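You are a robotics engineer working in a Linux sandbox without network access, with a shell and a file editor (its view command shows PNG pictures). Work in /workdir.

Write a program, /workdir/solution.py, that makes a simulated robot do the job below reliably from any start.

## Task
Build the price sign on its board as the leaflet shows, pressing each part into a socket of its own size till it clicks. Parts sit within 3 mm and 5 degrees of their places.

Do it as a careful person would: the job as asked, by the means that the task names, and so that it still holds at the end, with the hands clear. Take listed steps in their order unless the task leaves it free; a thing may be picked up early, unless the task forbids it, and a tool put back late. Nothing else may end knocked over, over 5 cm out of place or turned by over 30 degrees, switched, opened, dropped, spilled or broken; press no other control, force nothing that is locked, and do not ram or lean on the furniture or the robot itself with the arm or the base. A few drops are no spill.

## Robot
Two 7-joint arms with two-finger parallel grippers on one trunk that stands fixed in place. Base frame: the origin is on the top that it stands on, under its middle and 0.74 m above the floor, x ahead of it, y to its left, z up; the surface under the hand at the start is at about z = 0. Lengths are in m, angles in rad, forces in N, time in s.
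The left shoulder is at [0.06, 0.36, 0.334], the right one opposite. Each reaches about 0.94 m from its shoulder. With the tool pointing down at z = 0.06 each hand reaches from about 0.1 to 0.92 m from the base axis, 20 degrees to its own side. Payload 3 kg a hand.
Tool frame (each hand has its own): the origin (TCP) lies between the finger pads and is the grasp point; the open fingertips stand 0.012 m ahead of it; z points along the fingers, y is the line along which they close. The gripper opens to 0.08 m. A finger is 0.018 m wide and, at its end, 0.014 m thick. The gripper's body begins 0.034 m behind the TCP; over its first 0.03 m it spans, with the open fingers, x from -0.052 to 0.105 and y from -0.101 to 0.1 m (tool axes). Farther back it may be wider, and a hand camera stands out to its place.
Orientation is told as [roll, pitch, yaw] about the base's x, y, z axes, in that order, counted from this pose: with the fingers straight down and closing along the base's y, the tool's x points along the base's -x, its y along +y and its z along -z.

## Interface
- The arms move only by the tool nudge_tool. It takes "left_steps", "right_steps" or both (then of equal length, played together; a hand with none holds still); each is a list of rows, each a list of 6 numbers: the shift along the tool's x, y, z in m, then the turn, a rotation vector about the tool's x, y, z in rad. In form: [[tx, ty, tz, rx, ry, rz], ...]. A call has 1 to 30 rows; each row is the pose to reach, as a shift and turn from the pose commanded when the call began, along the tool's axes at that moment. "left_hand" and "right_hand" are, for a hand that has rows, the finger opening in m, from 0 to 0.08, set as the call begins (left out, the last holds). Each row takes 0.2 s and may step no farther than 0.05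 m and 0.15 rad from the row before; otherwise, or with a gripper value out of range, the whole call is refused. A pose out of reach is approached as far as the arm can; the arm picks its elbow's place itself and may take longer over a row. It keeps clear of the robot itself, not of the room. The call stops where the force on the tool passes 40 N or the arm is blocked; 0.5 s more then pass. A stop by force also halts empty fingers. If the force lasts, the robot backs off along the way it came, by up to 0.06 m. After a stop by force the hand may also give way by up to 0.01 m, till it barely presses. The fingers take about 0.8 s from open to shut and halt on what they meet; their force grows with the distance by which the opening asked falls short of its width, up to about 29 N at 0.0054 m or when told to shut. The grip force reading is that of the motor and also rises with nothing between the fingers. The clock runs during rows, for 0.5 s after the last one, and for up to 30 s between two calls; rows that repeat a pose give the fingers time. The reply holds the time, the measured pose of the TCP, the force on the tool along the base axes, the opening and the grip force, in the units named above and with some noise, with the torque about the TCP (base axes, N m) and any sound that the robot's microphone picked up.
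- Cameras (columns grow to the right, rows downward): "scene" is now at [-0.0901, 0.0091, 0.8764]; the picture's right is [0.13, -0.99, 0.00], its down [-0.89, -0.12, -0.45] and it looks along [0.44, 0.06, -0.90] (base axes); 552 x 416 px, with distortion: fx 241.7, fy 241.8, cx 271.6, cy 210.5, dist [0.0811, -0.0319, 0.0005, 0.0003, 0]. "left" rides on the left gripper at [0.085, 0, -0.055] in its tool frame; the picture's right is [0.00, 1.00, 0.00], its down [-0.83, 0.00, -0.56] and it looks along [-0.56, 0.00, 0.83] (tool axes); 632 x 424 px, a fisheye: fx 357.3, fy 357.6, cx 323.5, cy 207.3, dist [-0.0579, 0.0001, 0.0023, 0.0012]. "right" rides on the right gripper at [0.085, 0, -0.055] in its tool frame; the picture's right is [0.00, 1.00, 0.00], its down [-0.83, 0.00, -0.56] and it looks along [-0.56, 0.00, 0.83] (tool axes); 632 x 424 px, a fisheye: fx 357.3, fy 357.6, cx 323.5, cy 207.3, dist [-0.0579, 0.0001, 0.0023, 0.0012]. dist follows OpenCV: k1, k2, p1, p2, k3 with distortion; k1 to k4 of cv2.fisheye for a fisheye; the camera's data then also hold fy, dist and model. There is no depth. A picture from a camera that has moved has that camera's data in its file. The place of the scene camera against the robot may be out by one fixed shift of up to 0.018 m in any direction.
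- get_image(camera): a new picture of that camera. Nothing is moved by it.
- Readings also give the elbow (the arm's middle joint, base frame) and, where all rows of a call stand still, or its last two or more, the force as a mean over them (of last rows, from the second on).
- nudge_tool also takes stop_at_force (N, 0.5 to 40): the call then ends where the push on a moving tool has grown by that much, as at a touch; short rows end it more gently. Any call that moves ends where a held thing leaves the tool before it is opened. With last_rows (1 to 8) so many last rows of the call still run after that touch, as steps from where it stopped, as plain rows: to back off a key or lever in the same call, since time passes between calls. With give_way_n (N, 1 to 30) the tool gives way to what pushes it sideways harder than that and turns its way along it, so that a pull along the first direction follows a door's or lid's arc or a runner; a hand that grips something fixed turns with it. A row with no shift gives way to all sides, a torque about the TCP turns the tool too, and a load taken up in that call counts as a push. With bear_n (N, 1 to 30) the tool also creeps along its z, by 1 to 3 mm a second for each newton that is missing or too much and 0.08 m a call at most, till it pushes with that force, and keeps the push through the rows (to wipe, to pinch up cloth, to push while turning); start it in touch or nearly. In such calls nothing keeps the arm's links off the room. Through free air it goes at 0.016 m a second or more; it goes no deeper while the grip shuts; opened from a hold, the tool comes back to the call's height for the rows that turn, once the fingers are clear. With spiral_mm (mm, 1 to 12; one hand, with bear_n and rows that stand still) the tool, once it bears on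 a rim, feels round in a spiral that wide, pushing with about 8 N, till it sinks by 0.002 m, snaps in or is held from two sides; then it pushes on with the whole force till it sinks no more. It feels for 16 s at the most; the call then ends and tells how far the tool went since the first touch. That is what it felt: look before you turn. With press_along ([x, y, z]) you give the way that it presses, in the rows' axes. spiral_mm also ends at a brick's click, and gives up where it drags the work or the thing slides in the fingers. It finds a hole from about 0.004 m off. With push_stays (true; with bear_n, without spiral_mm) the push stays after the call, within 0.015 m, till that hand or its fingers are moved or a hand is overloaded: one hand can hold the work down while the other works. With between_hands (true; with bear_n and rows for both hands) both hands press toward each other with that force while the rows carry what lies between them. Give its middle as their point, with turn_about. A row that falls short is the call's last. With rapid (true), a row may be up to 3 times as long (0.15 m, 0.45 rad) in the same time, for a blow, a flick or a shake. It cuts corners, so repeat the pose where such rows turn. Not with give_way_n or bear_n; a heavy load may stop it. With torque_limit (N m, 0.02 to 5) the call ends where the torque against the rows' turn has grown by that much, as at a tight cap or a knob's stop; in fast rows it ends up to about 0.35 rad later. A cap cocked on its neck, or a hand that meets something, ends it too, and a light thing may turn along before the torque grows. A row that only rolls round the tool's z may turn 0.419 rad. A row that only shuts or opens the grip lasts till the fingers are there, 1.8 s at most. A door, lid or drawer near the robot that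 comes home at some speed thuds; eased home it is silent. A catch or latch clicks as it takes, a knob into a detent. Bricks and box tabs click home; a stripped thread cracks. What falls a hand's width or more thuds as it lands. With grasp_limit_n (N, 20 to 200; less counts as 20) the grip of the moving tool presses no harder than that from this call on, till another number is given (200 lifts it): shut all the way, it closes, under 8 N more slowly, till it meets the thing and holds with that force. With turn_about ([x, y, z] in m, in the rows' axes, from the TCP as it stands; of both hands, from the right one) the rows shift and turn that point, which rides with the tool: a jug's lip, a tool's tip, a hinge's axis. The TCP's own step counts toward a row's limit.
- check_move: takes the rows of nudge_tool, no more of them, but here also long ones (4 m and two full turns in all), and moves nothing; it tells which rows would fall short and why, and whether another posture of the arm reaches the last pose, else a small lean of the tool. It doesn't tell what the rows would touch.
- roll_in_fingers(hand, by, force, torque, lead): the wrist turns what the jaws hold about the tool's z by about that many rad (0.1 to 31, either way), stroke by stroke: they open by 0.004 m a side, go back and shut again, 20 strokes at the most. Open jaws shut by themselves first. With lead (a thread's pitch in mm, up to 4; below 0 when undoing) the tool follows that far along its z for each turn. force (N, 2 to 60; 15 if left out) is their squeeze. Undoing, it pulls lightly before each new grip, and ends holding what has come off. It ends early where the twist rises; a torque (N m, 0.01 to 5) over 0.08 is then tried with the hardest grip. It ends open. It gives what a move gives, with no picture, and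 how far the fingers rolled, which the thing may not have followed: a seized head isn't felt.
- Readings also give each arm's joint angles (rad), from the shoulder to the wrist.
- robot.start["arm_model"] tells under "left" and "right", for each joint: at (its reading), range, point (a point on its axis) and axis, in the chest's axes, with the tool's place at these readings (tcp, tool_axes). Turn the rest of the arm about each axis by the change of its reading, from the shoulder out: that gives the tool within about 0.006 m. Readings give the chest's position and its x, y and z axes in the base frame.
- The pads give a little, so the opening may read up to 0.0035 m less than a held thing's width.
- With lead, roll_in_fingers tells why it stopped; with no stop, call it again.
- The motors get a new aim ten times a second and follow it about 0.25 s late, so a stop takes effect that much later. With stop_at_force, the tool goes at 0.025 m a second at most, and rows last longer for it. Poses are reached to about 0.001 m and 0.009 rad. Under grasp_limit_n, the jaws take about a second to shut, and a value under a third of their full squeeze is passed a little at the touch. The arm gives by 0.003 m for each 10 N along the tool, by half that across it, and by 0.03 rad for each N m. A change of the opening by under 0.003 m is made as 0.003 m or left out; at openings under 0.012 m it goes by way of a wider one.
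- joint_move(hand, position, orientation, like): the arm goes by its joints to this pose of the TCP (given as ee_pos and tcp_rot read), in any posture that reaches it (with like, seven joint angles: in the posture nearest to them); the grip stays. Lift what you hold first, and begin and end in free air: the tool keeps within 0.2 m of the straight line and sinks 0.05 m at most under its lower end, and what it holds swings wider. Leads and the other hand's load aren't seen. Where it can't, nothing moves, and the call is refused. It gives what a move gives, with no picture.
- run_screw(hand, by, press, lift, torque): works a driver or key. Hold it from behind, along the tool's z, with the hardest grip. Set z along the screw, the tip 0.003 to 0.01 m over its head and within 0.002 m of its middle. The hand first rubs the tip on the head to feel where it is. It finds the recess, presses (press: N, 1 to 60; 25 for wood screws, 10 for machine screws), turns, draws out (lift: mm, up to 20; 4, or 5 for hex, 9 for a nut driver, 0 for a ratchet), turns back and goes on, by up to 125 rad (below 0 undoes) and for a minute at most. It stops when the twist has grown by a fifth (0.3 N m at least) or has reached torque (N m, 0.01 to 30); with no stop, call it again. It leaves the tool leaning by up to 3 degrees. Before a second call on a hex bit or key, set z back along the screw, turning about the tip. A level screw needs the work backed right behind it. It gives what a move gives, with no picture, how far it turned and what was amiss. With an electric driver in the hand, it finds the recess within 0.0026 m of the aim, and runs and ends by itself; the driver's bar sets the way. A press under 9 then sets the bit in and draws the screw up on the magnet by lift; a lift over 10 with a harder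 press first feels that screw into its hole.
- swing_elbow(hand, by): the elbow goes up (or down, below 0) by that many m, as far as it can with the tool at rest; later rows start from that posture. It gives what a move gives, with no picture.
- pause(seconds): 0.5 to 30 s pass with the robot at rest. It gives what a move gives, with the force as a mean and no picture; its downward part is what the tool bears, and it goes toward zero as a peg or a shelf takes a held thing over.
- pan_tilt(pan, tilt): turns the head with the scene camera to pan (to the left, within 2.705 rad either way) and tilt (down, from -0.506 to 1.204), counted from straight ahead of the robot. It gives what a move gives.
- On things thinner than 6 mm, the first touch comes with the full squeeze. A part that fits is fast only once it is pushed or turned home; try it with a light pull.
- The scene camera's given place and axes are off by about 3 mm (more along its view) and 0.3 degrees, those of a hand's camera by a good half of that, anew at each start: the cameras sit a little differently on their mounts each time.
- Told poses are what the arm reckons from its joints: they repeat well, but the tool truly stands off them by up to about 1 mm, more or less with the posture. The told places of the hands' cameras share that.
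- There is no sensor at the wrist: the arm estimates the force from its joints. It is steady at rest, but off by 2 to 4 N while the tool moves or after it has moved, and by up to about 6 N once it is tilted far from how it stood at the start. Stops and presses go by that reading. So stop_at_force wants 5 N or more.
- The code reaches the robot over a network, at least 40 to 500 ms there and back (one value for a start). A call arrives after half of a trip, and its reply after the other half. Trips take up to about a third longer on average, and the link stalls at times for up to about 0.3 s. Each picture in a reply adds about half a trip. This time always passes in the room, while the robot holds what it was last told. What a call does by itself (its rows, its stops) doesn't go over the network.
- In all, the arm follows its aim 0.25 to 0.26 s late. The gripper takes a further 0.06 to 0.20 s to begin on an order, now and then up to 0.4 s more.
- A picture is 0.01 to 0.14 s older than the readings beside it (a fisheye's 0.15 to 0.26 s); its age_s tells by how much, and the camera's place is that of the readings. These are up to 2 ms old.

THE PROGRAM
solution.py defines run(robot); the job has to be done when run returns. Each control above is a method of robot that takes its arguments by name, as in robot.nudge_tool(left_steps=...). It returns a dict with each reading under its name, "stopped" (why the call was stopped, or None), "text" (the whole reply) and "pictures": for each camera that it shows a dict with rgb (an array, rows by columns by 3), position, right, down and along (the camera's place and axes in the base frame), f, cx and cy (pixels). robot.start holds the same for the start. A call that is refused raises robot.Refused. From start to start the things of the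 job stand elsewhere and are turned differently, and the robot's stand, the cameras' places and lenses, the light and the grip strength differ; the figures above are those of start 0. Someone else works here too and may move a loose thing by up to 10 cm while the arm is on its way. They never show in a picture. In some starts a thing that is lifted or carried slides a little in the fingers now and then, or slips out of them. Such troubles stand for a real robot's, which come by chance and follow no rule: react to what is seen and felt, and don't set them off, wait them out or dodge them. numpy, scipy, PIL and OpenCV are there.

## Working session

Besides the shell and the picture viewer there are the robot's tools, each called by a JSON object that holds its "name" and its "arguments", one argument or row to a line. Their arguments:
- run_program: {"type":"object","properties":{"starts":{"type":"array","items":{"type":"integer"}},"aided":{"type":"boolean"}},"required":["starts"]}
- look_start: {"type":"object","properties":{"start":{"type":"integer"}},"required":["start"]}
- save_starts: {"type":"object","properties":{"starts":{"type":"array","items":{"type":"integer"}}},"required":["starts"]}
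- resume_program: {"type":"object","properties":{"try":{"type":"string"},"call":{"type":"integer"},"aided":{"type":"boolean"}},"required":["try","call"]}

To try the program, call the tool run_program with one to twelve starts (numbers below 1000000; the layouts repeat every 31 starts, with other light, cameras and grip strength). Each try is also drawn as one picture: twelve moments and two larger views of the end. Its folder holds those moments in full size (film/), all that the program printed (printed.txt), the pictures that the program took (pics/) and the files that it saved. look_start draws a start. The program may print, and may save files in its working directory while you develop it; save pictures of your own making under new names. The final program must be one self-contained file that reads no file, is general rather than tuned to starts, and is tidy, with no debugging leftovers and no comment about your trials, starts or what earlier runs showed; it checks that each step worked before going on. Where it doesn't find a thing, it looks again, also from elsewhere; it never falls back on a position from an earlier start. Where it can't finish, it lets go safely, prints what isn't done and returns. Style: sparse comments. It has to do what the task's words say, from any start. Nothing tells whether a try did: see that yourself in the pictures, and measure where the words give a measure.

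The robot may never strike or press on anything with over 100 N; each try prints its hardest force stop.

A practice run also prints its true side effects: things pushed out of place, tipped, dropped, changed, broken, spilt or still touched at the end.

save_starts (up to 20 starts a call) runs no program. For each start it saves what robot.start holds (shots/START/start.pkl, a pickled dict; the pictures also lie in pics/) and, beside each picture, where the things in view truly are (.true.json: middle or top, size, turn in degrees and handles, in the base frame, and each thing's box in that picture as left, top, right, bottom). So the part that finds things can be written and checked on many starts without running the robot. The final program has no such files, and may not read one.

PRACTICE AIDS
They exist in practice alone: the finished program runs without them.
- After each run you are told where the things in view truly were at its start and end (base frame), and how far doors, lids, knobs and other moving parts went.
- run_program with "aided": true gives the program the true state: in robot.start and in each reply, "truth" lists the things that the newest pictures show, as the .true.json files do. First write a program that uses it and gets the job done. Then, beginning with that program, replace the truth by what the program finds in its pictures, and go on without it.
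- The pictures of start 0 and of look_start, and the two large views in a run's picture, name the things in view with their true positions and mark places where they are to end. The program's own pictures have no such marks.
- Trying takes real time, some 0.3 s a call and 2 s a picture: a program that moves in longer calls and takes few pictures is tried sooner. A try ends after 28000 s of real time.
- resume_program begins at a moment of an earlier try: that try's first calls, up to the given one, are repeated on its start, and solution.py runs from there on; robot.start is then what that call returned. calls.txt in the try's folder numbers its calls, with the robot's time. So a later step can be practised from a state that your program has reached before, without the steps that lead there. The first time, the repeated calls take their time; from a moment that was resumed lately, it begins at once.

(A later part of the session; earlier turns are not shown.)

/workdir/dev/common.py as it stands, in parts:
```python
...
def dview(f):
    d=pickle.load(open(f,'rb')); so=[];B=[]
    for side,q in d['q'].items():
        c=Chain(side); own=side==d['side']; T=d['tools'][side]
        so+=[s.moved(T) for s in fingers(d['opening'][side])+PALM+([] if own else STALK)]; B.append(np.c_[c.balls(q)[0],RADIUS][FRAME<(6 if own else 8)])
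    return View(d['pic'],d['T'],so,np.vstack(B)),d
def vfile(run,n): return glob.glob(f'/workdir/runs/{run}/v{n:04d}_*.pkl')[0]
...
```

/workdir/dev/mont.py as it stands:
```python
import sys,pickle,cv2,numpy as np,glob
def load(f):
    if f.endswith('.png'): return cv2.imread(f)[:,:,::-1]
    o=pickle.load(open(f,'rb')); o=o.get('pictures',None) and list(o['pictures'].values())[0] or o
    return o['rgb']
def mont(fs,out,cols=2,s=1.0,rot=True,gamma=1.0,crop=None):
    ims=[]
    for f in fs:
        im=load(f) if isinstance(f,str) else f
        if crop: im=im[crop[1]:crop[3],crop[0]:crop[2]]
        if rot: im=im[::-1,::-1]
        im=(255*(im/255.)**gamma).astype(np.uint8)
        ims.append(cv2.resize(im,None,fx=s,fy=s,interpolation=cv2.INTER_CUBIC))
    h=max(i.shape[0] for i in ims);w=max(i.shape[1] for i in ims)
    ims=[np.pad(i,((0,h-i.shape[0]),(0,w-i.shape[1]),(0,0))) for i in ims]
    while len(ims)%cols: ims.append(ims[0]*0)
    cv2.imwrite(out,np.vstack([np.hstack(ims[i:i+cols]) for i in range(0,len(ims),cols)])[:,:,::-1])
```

```bash
cd /workdir; cat dev/show.py dev/pics.py; for n in 12 5 26 30 17 28; do echo == $n; grep -c "" runs/024_start$n/log.txt; grep -n "TROUBLE" runs/024_start$n/log.txt | grep -v "mount\|# go" | cut -c1-150 | head -24; grep "passed its limit" runs/024_start$n/log.txt | cut -c1-200; done
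```

```text
import sys,re
f=sys.argv[1]; pat=sys.argv[2]; b=int(sys.argv[3]) if len(sys.argv)>3 else 0; a=int(sys.argv[4]) if len(sys.argv)>4 else 0
L=[re.sub(r' +',' ',re.sub(r'stops so far: \d+, the hardest at \d+ N','',l.rstrip())) for l in open(f'/workdir/runs/{f}/log.txt')]
L=[re.sub(r"'orientation': \[[^\]]*\]|'press_along': \[[^\]]*\]|'hand': |'position': |_tool",'',l) for l in L]
if re.fullmatch(r'\d+-\d+',pat):
    lo,hi=map(int,pat.split('-')); n=0
    for l in L:
        m=re.match(r'(\d+) \[',l); n=int(m[1]) if m else n
        if lo<=n<=hi: print(l[:420])
else:
    last=-9
    for i,l in enumerate(L):
        if re.search(pat,l):
            if i-b>last+1 and (a or b): print('--')
            for j in range(max(i-b,last+1),min(i+a+1,len(L))): print(L[j][:420]); last=j
from common import *
ims=[]
for a in sys.argv[1:]:
    if '_' in a: run=a; continue
    v,d=dview(vfile(run,int(a))); im=(255*(v.rgb/255)**0.8).astype(np.uint8).copy(); cv2.putText(im,a,(5,20),0,0.7,(255,255,0),2); ims.append(im)
n=3 if len(ims)>4 else 2
while len(ims)%n: ims.append(ims[0]*0)
cv2.imwrite('/workdir/dev/m0.png',np.vstack([np.hstack(ims[i:i+n]) for i in range(0,len(ims),n)])[...,::-1])
== 12
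1328
971:   # pick TROUBLE ('the long green bar lies otherwise than it seemed',)
975:   # choose TROUBLE ('no hand gets at the long green bar', array([0.1 , 0.46, 0.01]))
988:   # choose TROUBLE ('no hand gets at the long green bar', array([0.1 , 0.46, 0.01]))
996:   # choose TROUBLE ('no hand gets at the long green bar', array([0.1 , 0.46, 0.01]))
1004:   # choose TROUBLE ('no hand gets at the long green bar', array([0.1 , 0.46, 0.01]))
1025:   # choose TROUBLE ('no hand gets at the long green bar', array([0.1 , 0.46, 0.01]))
1033:   # choose TROUBLE ('no hand gets at the long green bar', array([0.1 , 0.46, 0.01]))
1041:   # choose TROUBLE ('no hand gets at the long green bar', array([0.1 , 0.46, 0.01]))
1049:   # choose TROUBLE ('no hand gets at the long green bar', array([0.1 , 0.46, 0.01]))
1057:   # choose TROUBLE ('no hand gets at the long green bar', array([0.1 , 0.46, 0.01]))
1074:   # choose TROUBLE ('no hand gets at the long green bar', array([0.1 , 0.46, 0.01]))
1086:   # choose TROUBLE ('no hand gets at the long green bar', array([0.1 , 0.46, 0.01]))
1129:   # pick TROUBLE ('the yellow dot is not where it was', array([0.14, 1.02, 0.01]))
== 5
1051
481:   # pick TROUBLE ('the fingers missed the short green bar', array([ 0.15, -0.45,  0.02]))
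567:   # pick TROUBLE ('the fingers missed the short green bar', array([ 0.15, -0.45,  0.02]))
== 26
1196
108:   # pick TROUBLE ('the short red bar is not where it was', array([0.36, 0.12, 0.01]))
496:   # hand_over TROUBLE ('the long red bar slipped out', array([0.3 , 0.25, 0.  ]))
680 [1727] nudge_tool {'right_steps': '3 rows to [0. 0. 0. 0. 0. 0.]', 'spiral_mm': 3, 'bear_n': 25, 'press_along': [0.002999995500002025, 0.0019999896666796834, 0.9999935000130415]} -> t=1179.9 p=[23
687 [1738] nudge_tool {'right_steps': '10 rows to [ 0.21 -0.39 18.1  -1.   -2.    0.65]', 'stop_at_force': 24} -> t=1189.6 p=[238.1 -95.8  48.3] q=[ 0.86  0.15  0.07 -2.94 -0.16  3.09  0.79] F=[2.8, 1
== 30
2057
244:   # hand_over TROUBLE ('the long red bar slipped out', array([0.42, 0.35, 0.  ]))
810:   # rescue TROUBLE ('the fingers missed the fallen long red bar', array([0.3 , 0.16, 0.04]))
1677:   # insert TROUBLE ('the visor slipped out', array([0.38, 0.06, 0.  ]))
1772:   # choose TROUBLE ('no hand gets at the visor', array([0.34, 0.7 , 0.02]))
1817:   # rescue TROUBLE ('the fingers missed the fallen visor', array([-0.11,  0.58,  0.01]))
1833:   # rescue TROUBLE ('the fingers missed the fallen visor', array([-0.13,  0.71,  0.01]))
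1884:   # choose TROUBLE ('no hand gets at the visor', array([0.61, 0.7 , 0.02]))
1918:   # rescue TROUBLE ('the fingers missed the fallen visor', array([0.4 , 0.16, 0.06]))
1936:   # rescue TROUBLE ('the fingers missed the fallen visor', array([0.41, 0.17, 0.03]))
1981:   # rescue TROUBLE ('the fingers missed the fallen visor', array([0.42, 0.17, 0.03]))
1999:   # rescue TROUBLE ('the fingers missed the fallen visor', array([0.37, 0.06, 0.03]))
2019:   # rescue TROUBLE ('the fingers missed the fallen visor', array([0.4 , 0.2 , 0.05]))
2037:   # pick TROUBLE ('the visor is not where it was', array([0.28, 0.24, 0.02]))
2046:   # choose TROUBLE ('no hand gets at the visor', array([0.28, 0.24, 0.02]))
2054:   # choose TROUBLE ('no hand gets at the visor', array([0.28, 0.24, 0.02]))
819 [2118] nudge_tool {'right_steps': '3 rows to [0. 0. 0. 0. 0. 0.]', 'spiral_mm': 3, 'bear_n': 25, 'press_along': [-0.009999833334166664, -0.004999729169817691, 0.9999375010677005]} -> t=1343.2 p=[2
903 [2276] nudge_tool {'right_steps': '3 rows to [0. 0. 0. 0. 0. 0.]', 'spiral_mm': 3, 'bear_n': 25, 'press_along': [-0.0019999986666669333, -0.0019999946666709335, 0.9999960000053334]} -> t=1481.0 p=
904 [2278] nudge_tool {'right_steps': '1 rows to [0.06 0.03 7.   0.   0.   0.  ]', 'stop_at_force': 22} -> t=1482.1 p=[238.9 106.9  37.7] q=[ 0.5   0.57  0.61 -2.32 -0.79  2.69  0.17] F=[0.7, -0.1, -0
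985 [2415] nudge_tool {'left_steps': '1 rows to [ 0.69 -1.13 20.59 -5.4  -2.59 -5.41]'} -> t=1613.1 p=[377.3  59.2  91.2] q=[-1.    0.19  0.22 -2.6  -0.13  2.79  0.89] F=[-0.1, 1.2, 1.0] w=0.0034 g=43
1055 [2547] nudge_tool {'left_steps': '5 rows to [0. 0. 0. 0. 0. 0.]', 'left_hand': 0.0} -> t=1725.3 p=[376.9  72.8  72.3] q=[-1.15  0.24  0.36 -2.62 -0.28  2.84 -0.47] F=[-1.1, 1.1, 0.3] w=0.0161 g=0
1112 [2672] nudge_tool {'right_steps': '5 rows to [0. 0. 0. 0. 0. 0.]', 'right_hand': 0.0} -> t=1834.0 p=[381.   58.3  72.7] q=[ 0.97  0.41 -0.05 -2.29  0.04  2.7   0.87] F=[-2.4, -0.3, 0.5] w=0.0307 
== 17
1028
204:   # pick TROUBLE ('the long red bar lies otherwise than it seemed',)
== 28
1279
834:   # pick TROUBLE ('the blue driver is not where it was', array([ 0.18, -0.04,  0.01]))
852:   # pick TROUBLE ('the blue driver lies otherwise than it seemed',)
862:   # pick TROUBLE ('the blue driver lies otherwise than it seemed',)
871:   # pick TROUBLE ('the blue driver lies otherwise than it seemed',)
880:   # pick TROUBLE ('the blue driver lies otherwise than it seemed',)
889:   # pick TROUBLE ('the blue driver lies otherwise than it seemed',)
900:   # pick TROUBLE ('the blue driver lies otherwise than it seemed',)
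911:   # pick TROUBLE ('the blue driver lies otherwise than it seemed',)
921:   # pick TROUBLE ('the blue driver lies otherwise than it seemed',)
930:   # pick TROUBLE ('the blue driver lies otherwise than it seemed',)
939:   # pick TROUBLE ('the blue driver lies otherwise than it seemed',)
949:   # pick TROUBLE ('the blue driver lies otherwise than it seemed',)
1093:   # hand_over TROUBLE ('the visor slipped out', array([0.53, 0.09, 0.  ]))
1112:   # rescue TROUBLE ('the fingers missed the fallen visor', array([0.4 , 0.16, 0.02]))
1128:   # rescue TROUBLE ('the fingers missed the fallen visor', array([0.4 , 0.15, 0.02]))
1143:   # rescue TROUBLE ('the fingers missed the fallen visor', array([0.53, 0.13, 0.01]))
1162:   # rescue TROUBLE ('the fingers missed the fallen visor', array([0.4 , 0.15, 0.02]))
1189:   # rescue TROUBLE ('the fingers missed the fallen visor', array([0.19, 0.41, 0.01]))
1205:   # rescue TROUBLE ('the fingers missed the fallen visor', array([0.17, 0.41, 0.01]))
1222:   # rescue TROUBLE ('the fingers missed the fallen visor', array([0.19, 0.42, 0.01]))
1240:   # rescue TROUBLE ('the fingers missed the fallen visor', array([0.27, 0.26, 0.04]))
1259:   # rescue TROUBLE ('the fingers missed the fallen visor', array([0.39, 0.16, 0.02]))
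1276:   # rescue TROUBLE ('the fingers missed the fallen visor', array([0.28, 0.42, 0.01]))
```

View /workdir/runs/024_start26/film.png

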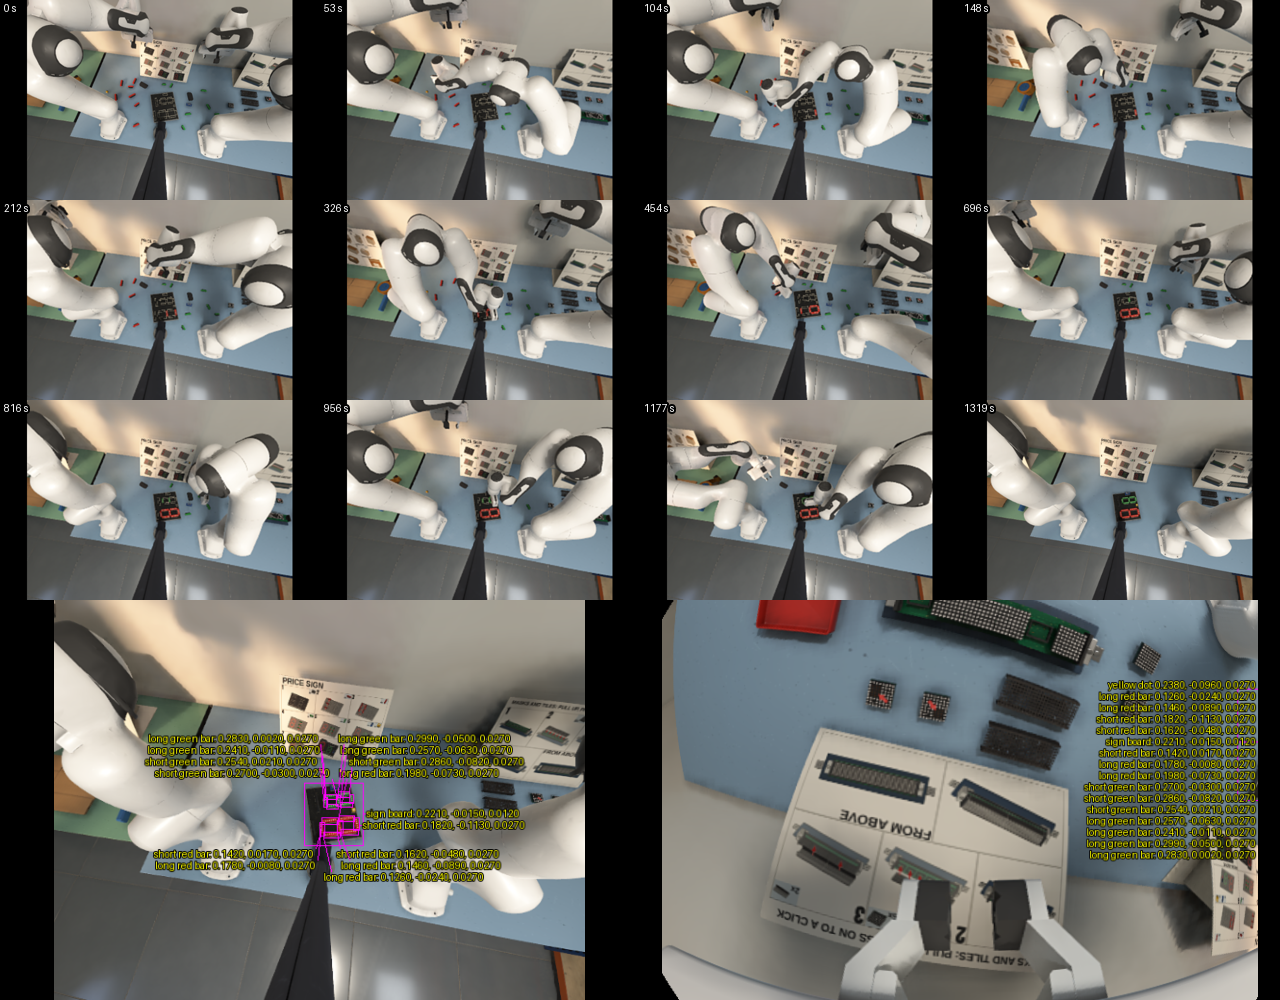

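```bash
cd /workdir; S() { python3 dev/show.py "$@" | sed "s/q=\[[^]]*\]//; s/'like': \[[^]]*\],//" | cut -c1-330; }; S 024_start26 'hand_over TROUBLE' 14 3; echo; S 024_start30 'hand_over TROUBLE' 14 6; echo;  S 024_start28 'hand_over TROUBLE' 14 3
```

```text
--
303 [861] joint_move {'left', [0.4654, 0.7265, 0.2134],  } -> t=530.9 p=[465.7 725.6 213.4]  F=[0.3, 0.4, 0.8] w=0.0321 g=0.1
304 [865] joint_move {'left', [-0.232, 0.7611, 0.407],  } -> t=534.0 p=[-230.4 762. 407. ]  F=[1.9, -2.2, 1.6] w=0.0321 g=0.1
305 [867] joint_move {'right', [0.2892, 0.2262, 0.0695],  } -> t=537.0 p=[290.2 225.8 70.1]  F=[1.3, 1.3, -1.0] w=0.0601 g=0.2
306 [869] nudge {'right_steps': '3 rows to [0. 0. 0. 0. 0. 0.]', 'right_hand': 0.07200000000000001} -> t=538.5 p=[289.5 225.9 69.4]  F=[1.1, 1.4, -1.1] w=0.072 g=0.2
307 [871] get_image {'camera': 'right'} ->
 # note (0.5s) long red bar/0 [297.92 235.01 7. ] 135 s=0.58; visor/0 [384.97 206.8 5.67] -114 s=0.62 | loose 12 strays 9
308 [873] nudge {'right_steps': '1 rows to [ 1.1 0.56 19.9 -4. 0.01 4.87]'} -> t=540.1 p=[288.3 225.8 50.1]  F=[0.7, 0.6, -0.4] w=0.072 g=0.1
309 [875] nudge {'right_steps': '2 rows to [ 0.32 -0.37 35.6 1.99 4. -4.13]', 'stop_at_force': 12} -> t=542.2 p=[288.7 225.8 14.4]  F=[1.6, -0.7, 0.5] w=0.072 g=0.0
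310 [877] nudge {'right_steps': '5 rows to [0. 0. 0. 0. 0. 0.]', 'right_hand': 0.0} -> t=544.3 p=[288.8 225.2 14. ]  F=[1.5, -0.7, 0.5] w=0.047 g=33.9
311 [880] nudge {'right_steps': '3 rows to [ 0.33 0.76 -55.5 4.99 -4.01 2.86]'} -> t=546.5 p=[287.4 225.9 69.4]  F=[1.8, 0.7, 0.6] w=0.047 g=33.8
 # pick (0.6s) done
 # meetings (0.3s) 5.461588919692473
312 [882] joint_move {'right', [0.3371, 0.2568, 0.3148],  } -> t=548.4 p=[304.9 250.8 132.8]  F=[0.3, 0.0, 1.4] w=0.0 g=4.6 stopped (right hand): the held thing left the tool; the commanded pose is now the measured one stopped (right hand): the held thing left the tool; the commanded pose is now the measured one
 # go TROUBLE ('the long red bar slipped out', array([0.3 , 0.25, 0. ]))
 # hand_over TROUBLE ('the long red bar slipped out', array([0.3 , 0.25, 0. ]))
 # mount TROUBLE ('the long red bar slipped out', array([0.3 , 0.25, 0. ]))
313 [885] joint_move {'right', [0.5462, -0.2614, 0.407],  } -> t=551.0 p=[ 545.9 -262. 407.1]  F=[1.2, 1.0, -0.3] w=0.0 g=25.9
314 [888] joint_move {'left', [0.3212, 0.6726, 0.3386],  } -> t=554.0 p=[321.2 673.2 338.1]  F=[0.5, -0.4, 2.2] w=0.0321 g=0.0

--
143 [438] joint_move {'left', [0.3329, 0.7576, 0.2638],  } -> t=238.1 p=[333.9 757.4 263.9]  F=[1.0, 1.6, 0.2] w=0.0459 g=0.0
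144 [441] joint_move {'left', [0.4367, 0.3379, 0.0695],  } -> t=240.7 p=[436.8 338.5 69.4]  F=[0.0, 0.5, 0.5] w=0.0459 g=0.0
145 [442] nudge {'left_steps': '3 rows to [0. 0. 0. 0. 0. 0.]', 'left_hand': 0.07200000000000001} -> t=242.3 p=[436.8 338.5 69.4]  F=[0.1, 0.5, 0.5] w=0.0719 g=0.1
146 [444] get_image {'camera': 'left'} ->
 # note (0.6s) long red bar/0 [323.08 285.76 7. ] 157 s=0.73; long red bar/0 [429.59 326.8 7. ] -40 s=0.54; yellow dot/0 [398.54 259.48 7. ] -176 s=0.48 | loose 15 strays 5
147 [447] nudge {'left_steps': '1 rows to [-0.13 2.05 19.9 -0.99 -2. -5.06]'} -> t=244.6 p=[438.2 336.3 49.7]  F=[-0.6, 1.4, 0.8] w=0.0719 g=0.1
148 [449] nudge {'left_steps': '2 rows to [ 0.61 -0.43 35.2 -0.99 -2. -5.06]', 'stop_at_force': 12} -> t=246.6 p=[437.7 336.8 14.1]  F=[-0.8, 0.4, 2.4] w=0.0719 g=0.0
149 [452] nudge {'left_steps': '5 rows to [0. 0. 0. 0. 0. 0.]', 'left_hand': 0.0} -> t=248.6 p=[437.6 336.7 14. ]  F=[-1.0, 0.6, 2.3] w=0.0471 g=44.1
150 [455] nudge {'left_steps': '3 rows to [ 0.65 0.48 -55.5 4.01 1.99 5.94]'} -> t=249.8 p=[439.4 337.9 69.8]  F=[-1.1, 0.1, -0.5] w=0.0471 g=43.9
 # pick (0.8s) done
 # meetings (0.2s) 3.4822983270772707
151 [457] joint_move {'left', [0.4372, 0.3491, 0.1027],  } -> t=251.2 p=[436.8 348.8 102.4]  F=[0.7, 0.5, -0.3] w=0.0471 g=43.9
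152 [460] joint_move {'left', [0.3656, 0.3067, 0.1251],  } -> t=252.5 p=[416.6 345.8 97. ]  F=[-0.4, 1.7, 1.1] w=0.0 g=34.0 stopped (left hand): the held thing left the tool; the commanded pose is now the measured one stopped (left hand): the held thing left the tool; the commanded pose is now the measured one
 # go TROUBLE ('the long red bar slipped out', array([0.42, 0.35, 0. ]))
 # hand_over TROUBLE ('the long red bar slipped out', array([0.42, 0.35, 0. ]))
 # mount TROUBLE ('the long red bar slipped out', array([0.42, 0.35, 0. ]))
153 [463] joint_move {'right', [0.5462, -0.2614, 0.407],  } -> t=255.9 p=[ 546.4 -261.7 407. ]  F=[0.2, 1.6, -0.7] w=0.0201 g=0.1
154 [467] joint_move {'left', [0.456, 0.3458, 0.2067],  } -> t=259.3 p=[456.1 345.6 206.7]  F=[1.3, 2.3, 0.1] w=0.0 g=33.5
155 [469] nudge {'left_steps': '3 rows to [0. 0. 0. 0. 0. 0.]', 'left_hand': 0.08} -> t=261.5 p=[456.1 345.8 206.6]  F=[0.7, 2.0, 0.5] w=0.08 g=0.0
156 [470] get_image {'camera': 'left'} ->
 # fit_board (0.2s) 0.93 n=898 [ 1.01 -1.85 -0.37 -3.93 -2.5 -1.17]

--
671 [1743] joint_move {'left', [0.3281, 0.7775, 0.407],  } -> t=1326.4 p=[329.2 777.4 407.5]  F=[-0.8, 0.3, 0.3] w=0.08 g=0.0
672 [1745] joint_move {'right', [0.431, -0.0025, 0.0716],  } -> t=1329.1 p=[430.6 -1.7 71.2]  F=[2.5, 0.0, 0.3] w=0.0133 g=0.1
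673 [1747] nudge {'right_steps': '3 rows to [0. 0. 0. 0. 0. 0.]', 'right_hand': 0.08} -> t=1331.3 p=[431.3 -2. 71.5]  F=[1.8, 0.2, 0.7] w=0.08 g=0.1
674 [1749] get_image {'camera': 'right'} ->
 # fit_board (0.1s) 0.95 n=38 [ 0.04 -0.45 0.01 -0.01 -0.03 -2.98]
 # note (0.4s) visor/0 [444.19 -1.94 5.67] 90 s=0.59 | loose 2 strays 6
675 [1751] nudge {'right_steps': '1 rows to [ 1.15 0.02 21.03 2.15 -2.77 -0.83]'} -> t=1333.5 p=[425.7 -2.2 50.8]  F=[0.9, 1.3, -0.6] w=0.08 g=0.1
676 [1752] nudge {'right_steps': '2 rows to [-0.44 0.41 34.66 -3.85 6.22 -0.84]', 'stop_at_force': 12} -> t=1335.7 p=[420.8 -2.2 16.2]  F=[0.9, -0.8, 1.2] w=0.08 g=0.0
677 [1755] nudge {'right_steps': '5 rows to [0. 0. 0. 0. 0. 0.]', 'right_hand': 0.0} -> t=1337.8 p=[420.8 -2.1 16.3]  F=[0.9, -0.8, 1.3] w=0.067 g=42.5
678 [1757] nudge {'right_steps': '3 rows to [ 0.65 0.04 -56.04 -2.56 -0.77 3.11]'} -> t=1339.3 p=[429.8 -2. 72.5]  F=[0.7, 0.6, -1.2] w=0.067 g=41.6
 # pick (0.9s) done
 # meetings (0.4s) 4.175190056118752
679 [1760] joint_move {'right', [0.5637, 0.1071, 0.2621],  } -> t=1341.9 p=[532.4 87.8 194.4]  F=[0.4, 0.7, 1.0] w=0.0183 g=0.1 stopped (right hand): the held thing left the tool; the commanded pose is now the measured one heard: thud stopped (right hand): the held thing left the tool; the commanded pose is now the measured
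 # go TROUBLE ('the visor slipped out', array([0.53, 0.09, 0. ]))
 # hand_over TROUBLE ('the visor slipped out', array([0.53, 0.09, 0. ]))
 # mount TROUBLE ('the visor slipped out', array([0.53, 0.09, 0. ]))
680 [1762] joint_move {'right', [0.5733, -0.1242, 0.1654],  } -> t=1343.9 p=[ 573.1 -124.2 165.4]  F=[0.7, 1.8, 0.4] w=0.0 g=32.4
681 [1764] joint_move {'right', [0.4695, -0.6401, 0.407],  } -> t=1346.7 p=[ 470.8 -639.5 407. ]  F=[0.6, 2.6, -0.2] w=0.0 g=32.3
```

```bash
cd /workdir; S() { python3 dev/show.py "$@" | sed "s/q=\[[^]]*\]//; s/'like': \[[^]]*\],//" | cut -c1-300; }; S 024_start30 156-500 | grep "# note\|TROUBLE\|askew\|get_image\|choose\|rescue\|find_board" | grep -v "askew.*None" | cut -c1-260 | head -70
```

```text
156 [470] get_image {'camera': 'left'} ->
 # note (0.5s) long red bar/0 [321.04 284.61 7. ] 157 s=0.68; yellow dot/0 [396.86 258.28 7. ] -177 s=0.57 | loose 14 strays 5
158 [476] get_image {'camera': 'left'} ->
 # note (0.4s) long red bar/0 [319.97 285.24 7. ] 157 s=0.64; yellow dot/0 [395.54 258.95 7. ] -171 s=0.46 | loose 14 strays 6
160 [482] get_image {'camera': 'left'} ->
 # note (0.6s) long red bar/0 [272.37 499.13 7. ] 151 s=0.85; long red bar/0 [321.38 284.62 7. ] 157 s=0.63; visor/0 [205.85 366.57 5.67] 85 s=0.91 | loose 14 strays 6
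162 [490] get_image {'camera': 'left'} ->
 # note (0.3s) yellow dot/0 [397.05 258.18 7. ] -171 s=0.66 | loose 14 strays 6
164 [495] get_image {'camera': 'left'} ->
 # note (0.9s) long red bar/0 [153.57 171.36 7. ] -31 s=0.84; long red bar/0 [320.76 284.76 7. ] 157 s=0.84; short green bar/0 [172.81 104.45 6. ] -103 s=0.69 | loose 14 strays 6
166 [501] get_image {'camera': 'left'} ->
 # note (0.9s) long red bar/0 [153.76 171.59 7. ] -31 s=0.85; long red bar/0 [320.95 284.9 7. ] 157 s=0.86; yellow dot/0 [397. 258.11 7. ] -178 s=0.77; short green bar/0 [173.29 104.5 6. ] -104 s=0.64; visor/0 [320.21 -72.33 5.67] 11 s=0.83 | loose 14 strays 6
168 [510] get_image {'camera': 'left'} ->
 # note (0.3s) | loose 14 strays 10
170 [516] get_image {'camera': 'left'} ->
 # note (0.3s) long red bar/0 [276.3 504.11 7. ] -29 s=0.64 | loose 14 strays 10
172 [522] get_image {'camera': 'left'} ->
 # note (0.3s) visor/0 [205.49 367.07 5.67] 85 s=0.93 | loose 14 strays 10
174 [527] get_image {'camera': 'left'} ->
 # note (0.6s) long red bar/0 [153.78 171.73 7. ] -31 s=0.83; short green bar/0 [172.9 104.28 6. ] -104 s=0.81 | loose 14 strays 10
176 [533] get_image {'camera': 'left'} ->
 # note (0.1s) | loose 14 strays 10
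179 [540] get_image {'camera': 'right'} ->
 # note (1.1s) long green bar/0 [ 395.1 -266.58 6. ] 74 s=0.86; long green bar/0 [ 408.69 -120.61 6. ] -116 s=0.85; long green bar/0 [ 462.2 -238.77 6. ] -120 s=0.90; visor/0 [320.53 -74.29 5.67] 10 s=0.88 | loose 14 strays 10
181 [546] get_image {'camera': 'right'} ->
 # note (1.1s) long green bar/0 [ 264.34 -141.94 6. ] -24 s=0.83; short green bar/0 [ 295.39 -236.12 6. ] 92 s=0.81; long green bar/0 [ 395.01 -264.55 6. ] 75 s=0.83; long green bar/0 [ 407.25 -119.82 6. ] -115 s=0.59; visor/0 [319.16 -73.62 5.67] 10 s=0.94 | 
183 [552] get_image {'camera': 'right'} ->
 # note (0.4s) short green bar/0 [173.47 102.3 6. ] -104 s=0.91; short green bar/0 [ 198.77 -259.39 6. ] -82 s=0.69 | loose 14 strays 10
185 [559] get_image {'camera': 'right'} ->
 # note (0.8s) long green bar/0 [ 394.72 -264.65 6. ] 74 s=0.60; long green bar/0 [ 460.99 -237.26 6. ] -120 s=0.83; blue driver/1 [ 470.01 -339.98 11. ] -167 s=0.84 | loose 14 strays 10
187 [565] get_image {'camera': 'right'} ->
 # note (1.7s) short green bar/0 [ 199.65 -258.11 6. ] -81 s=0.73; long green bar/0 [ 263.32 -140.46 6. ] -25 s=0.60; short green bar/0 [ 294.32 -234.62 6. ] 92 s=0.82; long green bar/0 [ 393.96 -263.84 6. ] 74 s=0.84; long green bar/0 [ 460.16 -236.09 6. ] -1
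189 [571] get_image {'camera': 'right'} ->
 # note (0.3s) short green bar/0 [ 199.45 -257.42 6. ] -81 s=0.82 | loose 14 strays 10
 # choose (0.1s) ==== right cost 1.32 long red bar/0 [320.95 284.9 7. ] 157 s=0.86 spot None
193 [578] get_image {'camera': 'right'} ->
 # note (0.4s) long red bar/0 [322.26 284.52 7. ] 157 s=0.65; yellow dot/0 [397.44 258.01 7. ] -175 s=0.57 | loose 14 strays 10
202 [599] get_image {'camera': 'left'} ->
212 [620] get_image {'camera': 'left'} ->
215 [625] get_image {'camera': 'left'} ->
221 [638] get_image {'camera': 'left'} ->
224 [645] get_image {'camera': 'left'} ->
 # note (0.9s) long red bar/0 [273.38 499.34 7. ] 152 s=0.87; yellow dot/0 [397.46 258.71 7. ] -177 s=0.50 | loose 13 strays 10
226 [650] get_image {'camera': 'left'} ->
 # note (0.5s) yellow dot/0 [398. 259.68 7. ] -174 s=0.47 | loose 13 strays 9
228 [655] get_image {'camera': 'left'} ->
 # note (0.6s) long red bar/0 [272.43 498.71 7. ] 151 s=0.86; short red bar/2 [464.48 387.76 9. ] -143 s=0.60; visor/0 [205.39 366.39 5.67] 85 s=0.93 | loose 14 strays 9
230 [660] get_image {'camera': 'left'} ->
 # note (0.5s) yellow dot/0 [396.99 257.84 7. ] -174 s=0.56 | loose 14 strays 9
232 [665] get_image {'camera': 'left'} ->
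 # note (0.6s) long red bar/0 [154.7 171.82 7. ] -31 s=0.85; short green bar/0 [173.88 105.19 6. ] -104 s=0.72 | loose 14 strays 9
234 [671] get_image {'camera': 'left'} ->
 # note (0.6s) long red bar/0 [153.69 171.53 7. ] -31 s=0.83; short green bar/0 [173.26 104.7 6. ] -103 s=0.64; visor/0 [319.91 -72.34 5.67] 11 s=0.82 | loose 14 strays 9
237 [679] get_image {'camera': 'left'} ->
 # note (0.1s) | loose 14 strays 9
239 [683] get_image {'camera': 'left'} ->
 # note (0.3s) long red bar/0 [272.98 498.94 7. ] 152 s=0.65 | loose 14 strays 10
241 [686] get_image {'camera': 'left'} ->
 # note (0.3s) visor/0 [205.66 366.93 5.67] 85 s=0.92 | loose 14 strays 10
243 [690] get_image {'camera': 'left'} ->
 # note (0.4s) long red bar/0 [154.86 171.72 7. ] -30 s=0.83; short green bar/0 [174.06 104.6 6. ] -103 s=0.83 | loose 14 strays 10
245 [695] get_image {'camera': 'left'} ->
 # note (0.1s) | loose 14 strays 10
248 [699] get_image {'camera': 'right'} ->
 # note (0.5s) long green bar/0 [ 394.74 -264.59 6. ] 74 s=0.85; long green bar/0 [ 407.45 -119.38 6. ] -115 s=0.81; long green bar/0 [ 460.66 -236.76 6. ] -120 s=0.59; visor/0 [319.2 -73.29 5.67] 11 s=0.72 | loose 14 strays 10
250 [704] get_image {'camera': 'right'} ->
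 # note (0.8s) long green bar/0 [ 264.43 -141.64 6. ] -25 s=0.86; short green bar/0 [ 295.06 -235.71 6. ] 91 s=0.83; long green bar/0 [ 394.43 -264.43 6. ] 75 s=0.87; long green bar/0 [ 407.25 -119.77 6. ] -115 s=0.58; visor/0 [319.31 -73.53 5.67] 10 s=0.93 | 
252 [709] get_image {'camera': 'right'} ->
 # note (0.4s) short green bar/0 [172.56 102.79 6. ] -103 s=0.90; short green bar/0 [ 200.14 -258.79 6. ] -82 s=0.67 | loose 14 strays 10
254 [714] get_image {'camera': 'right'} ->
```

```bash
cd /workdir/dev; export OMP_NUM_THREADS=1; python3 pics.py 024_start30 156 158 162 224 226 228; python3 - <<'E'
from common import *
for n in (156,224,228):
    v,d=dview(vfile('024_start30',n)); print(n,[(t['name'],np.round(t['centre'],3).tolist(),t.get('turn')) for t in d['truth'] or [] if 'long red' in t['name']])
E
cat ../src/d_vision.py
```

```text
156 [('long red bar', [0.155, 0.172, 0.007], None), ('long red bar', [0.322, 0.284, 0.007], None), ('long red bar', [0.273, 0.499, 0.007], None), ('long red bar', [0.471, 0.393, 0.009], None)]
224 [('long red bar', [0.155, 0.172, 0.007], None), ('long red bar', [0.344, 0.139, 0.027], None), ('long red bar', [0.273, 0.499, 0.007], None), ('long red bar', [0.471, 0.393, 0.009], None)]
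228 [('long red bar', [0.155, 0.172, 0.007], None), ('long red bar', [0.344, 0.139, 0.027], None), ('long red bar', [0.273, 0.499, 0.007], None), ('long red bar', [0.471, 0.393, 0.009], None)]


# ---------------------------------------------------------------- finding things

Part = namedtuple('Part', 'kind T score')


def middle(part):
    return apply(part.T, part.kind.middle)


def distance(a, b):
    return np.linalg.norm((a - b)[:2])


def disc(n):
    return cv2.getStructuringElement(cv2.MORPH_ELLIPSE, (n, n))


def chart(low, high, step, z):
    x, y = (np.arange(a, b, step) for a, b in zip(low, high))
    return np.stack(np.broadcast_arrays(x[:, None], y, z), -1)


def overhead(view, P, solids=()):
    """The picture laid onto a grid of points, and where it shows them."""
    uv = np.float32(view.project(P))
    coarse = P[2::5, 2::5]
    shown = cv2.erode(np.uint8(view.shows(coarse.reshape(-1, 3), solids).reshape(coarse.shape[:2])), np.ones((3, 3)))
    return (cv2.remap(view.tinted, uv[..., 0], uv[..., 1], cv2.INTER_LINEAR),
            cv2.resize(shown, P.shape[1::-1], interpolation=cv2.INTER_NEAREST) > 0)


def mosaic(views, P):
    """Each point's colour from the view that sees it most steeply."""
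    picture, best = np.ones(P.shape, np.float32), np.zeros(P.shape[:2])
    for view in views:
        colours, shown = overhead(view, P, MAST)
        steep = shown * unit(view.eye - P)[..., 2]
        picture[steep > best], best = colours[steep > best], np.maximum(best, steep)
    return picture, best > 0


def match(picture, P, pattern, radius, angle):
    """At each place, the picture's mean in a turned pattern's first area less that in its second, if it has one."""
    step = P[1, 0, 0] - P[0, 0, 0]
    n = int(radius / step)
    G = apply(spin('z', -angle), chart([-n * step] * 2, [(n + 0.5) * step] * 2, step, 0.0))
    weights = sum(sign * area / area.sum() for sign, area in zip((1, -1), pattern(G)))
    picture = cv2.copyMakeBorder(np.float32(picture), n, n, n, n, cv2.BORDER_REPLICATE)
    return cv2.matchTemplate(picture, np.float32(weights), cv2.TM_CCORR)


def peak(score, P, angle):
    return score.max(), pose(P[np.unravel_index(score.argmax(), score.shape)]) @ spin('z', angle)


def beyond(P, size):
    return (abs(P[..., :2]) - np.asarray(size) / 2).max(-1)


def board_guesses(views, P):
    """Poses at which a dark plate with pale rims is seen, the best first."""
    picture, _ = mosaic(views, P)
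    dark = np.clip(0.62 - cv2.erode(picture[..., 2], disc(5)), -0.2, 0.2)
    light = np.log(cv2.GaussianBlur(picture.max(2), (0, 0), 0.8) + 0.1)
    ridges = np.clip(light - cv2.blur(light, (7, 7)), -0.2, 0.4)

    def plate(G):
        out = beyond(G, BOARD)
        return (out < 0) * (1 + 2 * (out > -0.015)), (out > 0.004) & (out < 0.02)

    def rims(G):
        off = np.min([abs(beyond(apply(inv(S), G), kind.foot) - 1.3 * MM) for kind in KINDS for S in kind.sockets], axis=0)
        return off < 2 * MM, (off > 2 * MM) & (off < 8 * MM)

    found = [peak(match(dark, P, plate, 0.18, a) + match(ridges, P, rims, 0.18, a), P, a) for a in np.arange(0, 6.28, 0.05)]
    return [T for _, T in sorted(found, key=lambda f: -f[0])]


def paper(views, P):
    """How much each point looks like paper rather than the blue table, and where any view shows it."""
    picture, shown = mosaic(views, P)
    pale = np.clip(np.log((picture[..., 0] + 0.05) / (picture[..., 2] + 0.05)) / 0.2, 0, 1)
    return pale * (picture[..., 0] > 0.45) * (chroma(picture).max(2) < 0.42) * shown, shown


def find_leaflet(views, P, board):
    """The middle of the lower edge of the leaflet that stands behind the board, after its score."""
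    def edge(G):
        strip = beyond(G - [0.008, 0, 0], (0.016, 0.432)) < 0
        return strip, ~strip & (beyond(G, (0.032, 0.52)) < 0)

    pale, near = paper(views, P)[0], (abs(P[..., 1] - board[1, 3]) < 0.35) & (P[..., 0] > board[0, 3])
    return max((peak(match(pale, P, edge, 0.27, a) * near, P, a) for a in np.arange(-0.3, 0.3, 0.012)), key=lambda f: f[0])


def find_stands(views, leaflet):
    """Solids for the leaflet and for whatever else stands in line with it."""
    G = chart([0.002, -0.9], [0.021, 0.9], 2 * MM, 0.0)
    pale, shown = paper(views, apply(leaflet, G))
    table = ndimage.median_filter(paper(views, apply(leaflet, G - [0.06, 0, 0]))[0].mean(0), 75)
    y = G[0, :, 1]
    taken = (pale.mean(0) > 0.5 + 0.45 * table) | ~shown.all(0) | (abs(y) > 0.64) | (abs(y) < 0.21)
    taken = ndimage.binary_closing(ndimage.binary_opening(taken, np.ones(12)), np.ones(25))
    return [prism(STAND, 'y', (y[run][0] / MM - 4, y[run][-1] / MM + 4), 'white').moved(leaflet)
            for run, in ndimage.find_objects(ndimage.label(taken)[0])]


def colour_masks(picture):
    r, g, b = np.moveaxis(chroma(picture), -1, 0)
    masks = {'red': (r > 0.46) & (g < 0.255), 'yellow': (b < 0.17) & (g > 0.28) & (r > 0.39),
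             'green': (g > 0.385) & (r < 0.33), 'blue': (b - r > 0.04) & (b - g > 0.035)}
    masks = {c: cv2.morphologyEx(np.uint8(m), cv2.MORPH_CLOSE, disc(9 if c == 'blue' else 5)) for c, m in masks.items()}
    for border in cv2.findContours(masks['blue'], cv2.RETR_EXTERNAL, cv2.CHAIN_APPROX_SIMPLE)[0]:
        cv2.fillConvexPoly(masks['blue'], cv2.convexHull(border), 1)
    masks = {c: m > 0 for c, m in masks.items()}
    blue = picture[..., 2]
    around = cv2.morphologyEx(cv2.medianBlur(np.minimum(blue, 1.2), 5), cv2.MORPH_CLOSE, np.ones((65, 65)))
    return {**masks, 'black': (blue < 0.58 * around) & ~np.any(list(masks.values()), axis=0)}


class Blobs:
    """What stands out from the table in one view, on a chart with a pixel for each millimetre."""

    def __init__(self, view, centre, radius, solids, floor=0.0):
        self.view, self.floor = view, floor
        self.P = chart(centre[:2] - radius - 0.06, centre[:2] + radius + 0.06, MM, floor + 0.009)
        picture, self.shown = overhead(view, self.P, solids)
        self.masks = colour_masks(cv2.GaussianBlur(picture, (0, 0), 0.8))
        self.near = np.linalg.norm(self.P[..., :2] - centre[:2], axis=2) < radius

    def __iter__(self):
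        """Each blob's colour and points, and whether it is seen whole."""
        for colour, mask in self.masks.items():
            mask = mask & self.shown if colour == 'black' else mask
            n, labels, _, middles = cv2.connectedComponentsWithStats(
                cv2.morphologyEx(np.uint8(mask), cv2.MORPH_OPEN, disc(15 if colour == 'black' else 5)))
            cut = set(labels[cv2.erode(np.uint8(self.shown), disc(5), borderValue=0) == 0])
            for i in range(1, n):
                own = labels == i
                if self.near[int(middles[i, 1]), int(middles[i, 0])] and own.sum() > 70 and self.shown[own].mean() > 0.3:
                    yield colour, self.P[own], i not in cut

    def overlap(self, kind, T):
        """How well the part's own colours cover what is seen about it."""
        P = self.P[::2, ::2]
        reach = (np.linalg.norm(P[..., :2] - apply(T, kind.middle)[:2], axis=2) < kind.length / 2 + 0.03) & self.shown[::2, ::2]
        colours = first_hit(kind.shape.at(T), self.view.eye, unit(P[reach] - self.view.eye))[1]
        main, black = (self.masks[c][::2, ::2][reach] for c in (kind.colour, 'black'))
        agree = (black & (colours == 'black')) | (main & (colours != 'black') & (colours != ''))
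        close = cdist(P[reach], P[reach][colours != '']).min(1, initial=1) < 6 * MM
        return agree.sum() / (((main & close) | (colours != '')).sum() + 1)

    def centred(self, kind, T, points):
        """The pose, shifted so that the part's colour is seen where these points are."""
        V = np.vstack([s.V for s in kind.shape.solids if s.colour == kind.colour])
        for _ in range(2):
            seen = self.view.ground(self.view.project(apply(T, V)), points[0, 2])
            m = cv2.moments(cv2.convexHull(np.float32(seen[:, :2] / MM)))
            T = shifted(T, [*(points.mean(0)[:2] - np.array([m['m10'], m['m01']]) / m['m00'] * MM), 0])
        return T

    def identify(self, colour, points, known):
        """The part that explains a blob best; it may be one of the known."""
        spread, axes = np.linalg.eigh(np.cov(points[:, :2].T))
        start = pose([*points.mean(0)[:2], self.floor]) @ spin('z', np.arctan2(axes[1, 1], axes[0, 1]))
        pixel = np.linalg.norm(points.mean(0) - self.view.eye) / self.view.pic['f']
        reaches = np.maximum(np.array([4, 2.5, 1.5]) * MM / pixel, 2)
        guesses = [(p.kind, settle(self.view, p.kind, p.kind.put(p.T), reaches)) for p in known
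                   if p.kind.colour == colour and distance(middle(p), points.mean(0)) < 0.03]
        for kind in KINDS:
            if kind.colour != colour or abs(np.sqrt(12 * spread[1]) - kind.length) > 0.025:
                continue
            turns = np.arange(0, 6.2, np.pi / 6 if len(kind.turns) == 4 else np.pi)
            for rest in kind.rests:
                for turn in turns if rest is kind.rests[0] else turns[:len(turns) // len(kind.turns)]:
                    T = self.centred(kind, start @ spin('z', turn) @ rest, points)
                    guesses.append((kind, settle(self.view, kind, T, reaches)))
        guesses = [(kind, settle(self.view, kind, f.T, (3, 2))) for kind, f in sorted(guesses, key=lambda g: -g[1].score)[:4]]
        return max((Part(kind, f.T, f.score * self.overlap(kind, f.T)) for kind, f in guesses), key=lambda p: p.score, default=None)


def settle(view, kind, T, reaches):
    """Fit a part that rests on a level surface."""
    return fit(view, kind.shape, T, [4 * MM, 4 * MM, 0, 0, 0, 0.15], view.solids, reaches, pose(apply(T, kind.middle)))


def locate(view, kind, T, hand, sigma, others=()):
    """Fit a part in a hand's fingers, where it may have slid or swung."""
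    others = view.solids + list(others)
    best = fit(view, kind.shape, T, sigma, others, frame=hand)
    if best.score < 0.75:
        for x, z, swing in itertools.product((0, -0.005, 0.005), (0, -0.004, 0.004), (0, -0.25, 0.25)):
            start = hand @ twist([x, 0, z, 0, swing, 0]) @ inv(hand) @ T
            f = fit(view, kind.shape, start, sigma * np.array([2, 1, 2, 1, 3, 1]), others, (12, 8, 5, 3, 2, 2), hand)
            if f.score > best.score + 0.05 and f.count > 0.5 * best.count:
                best = f
    return best
```

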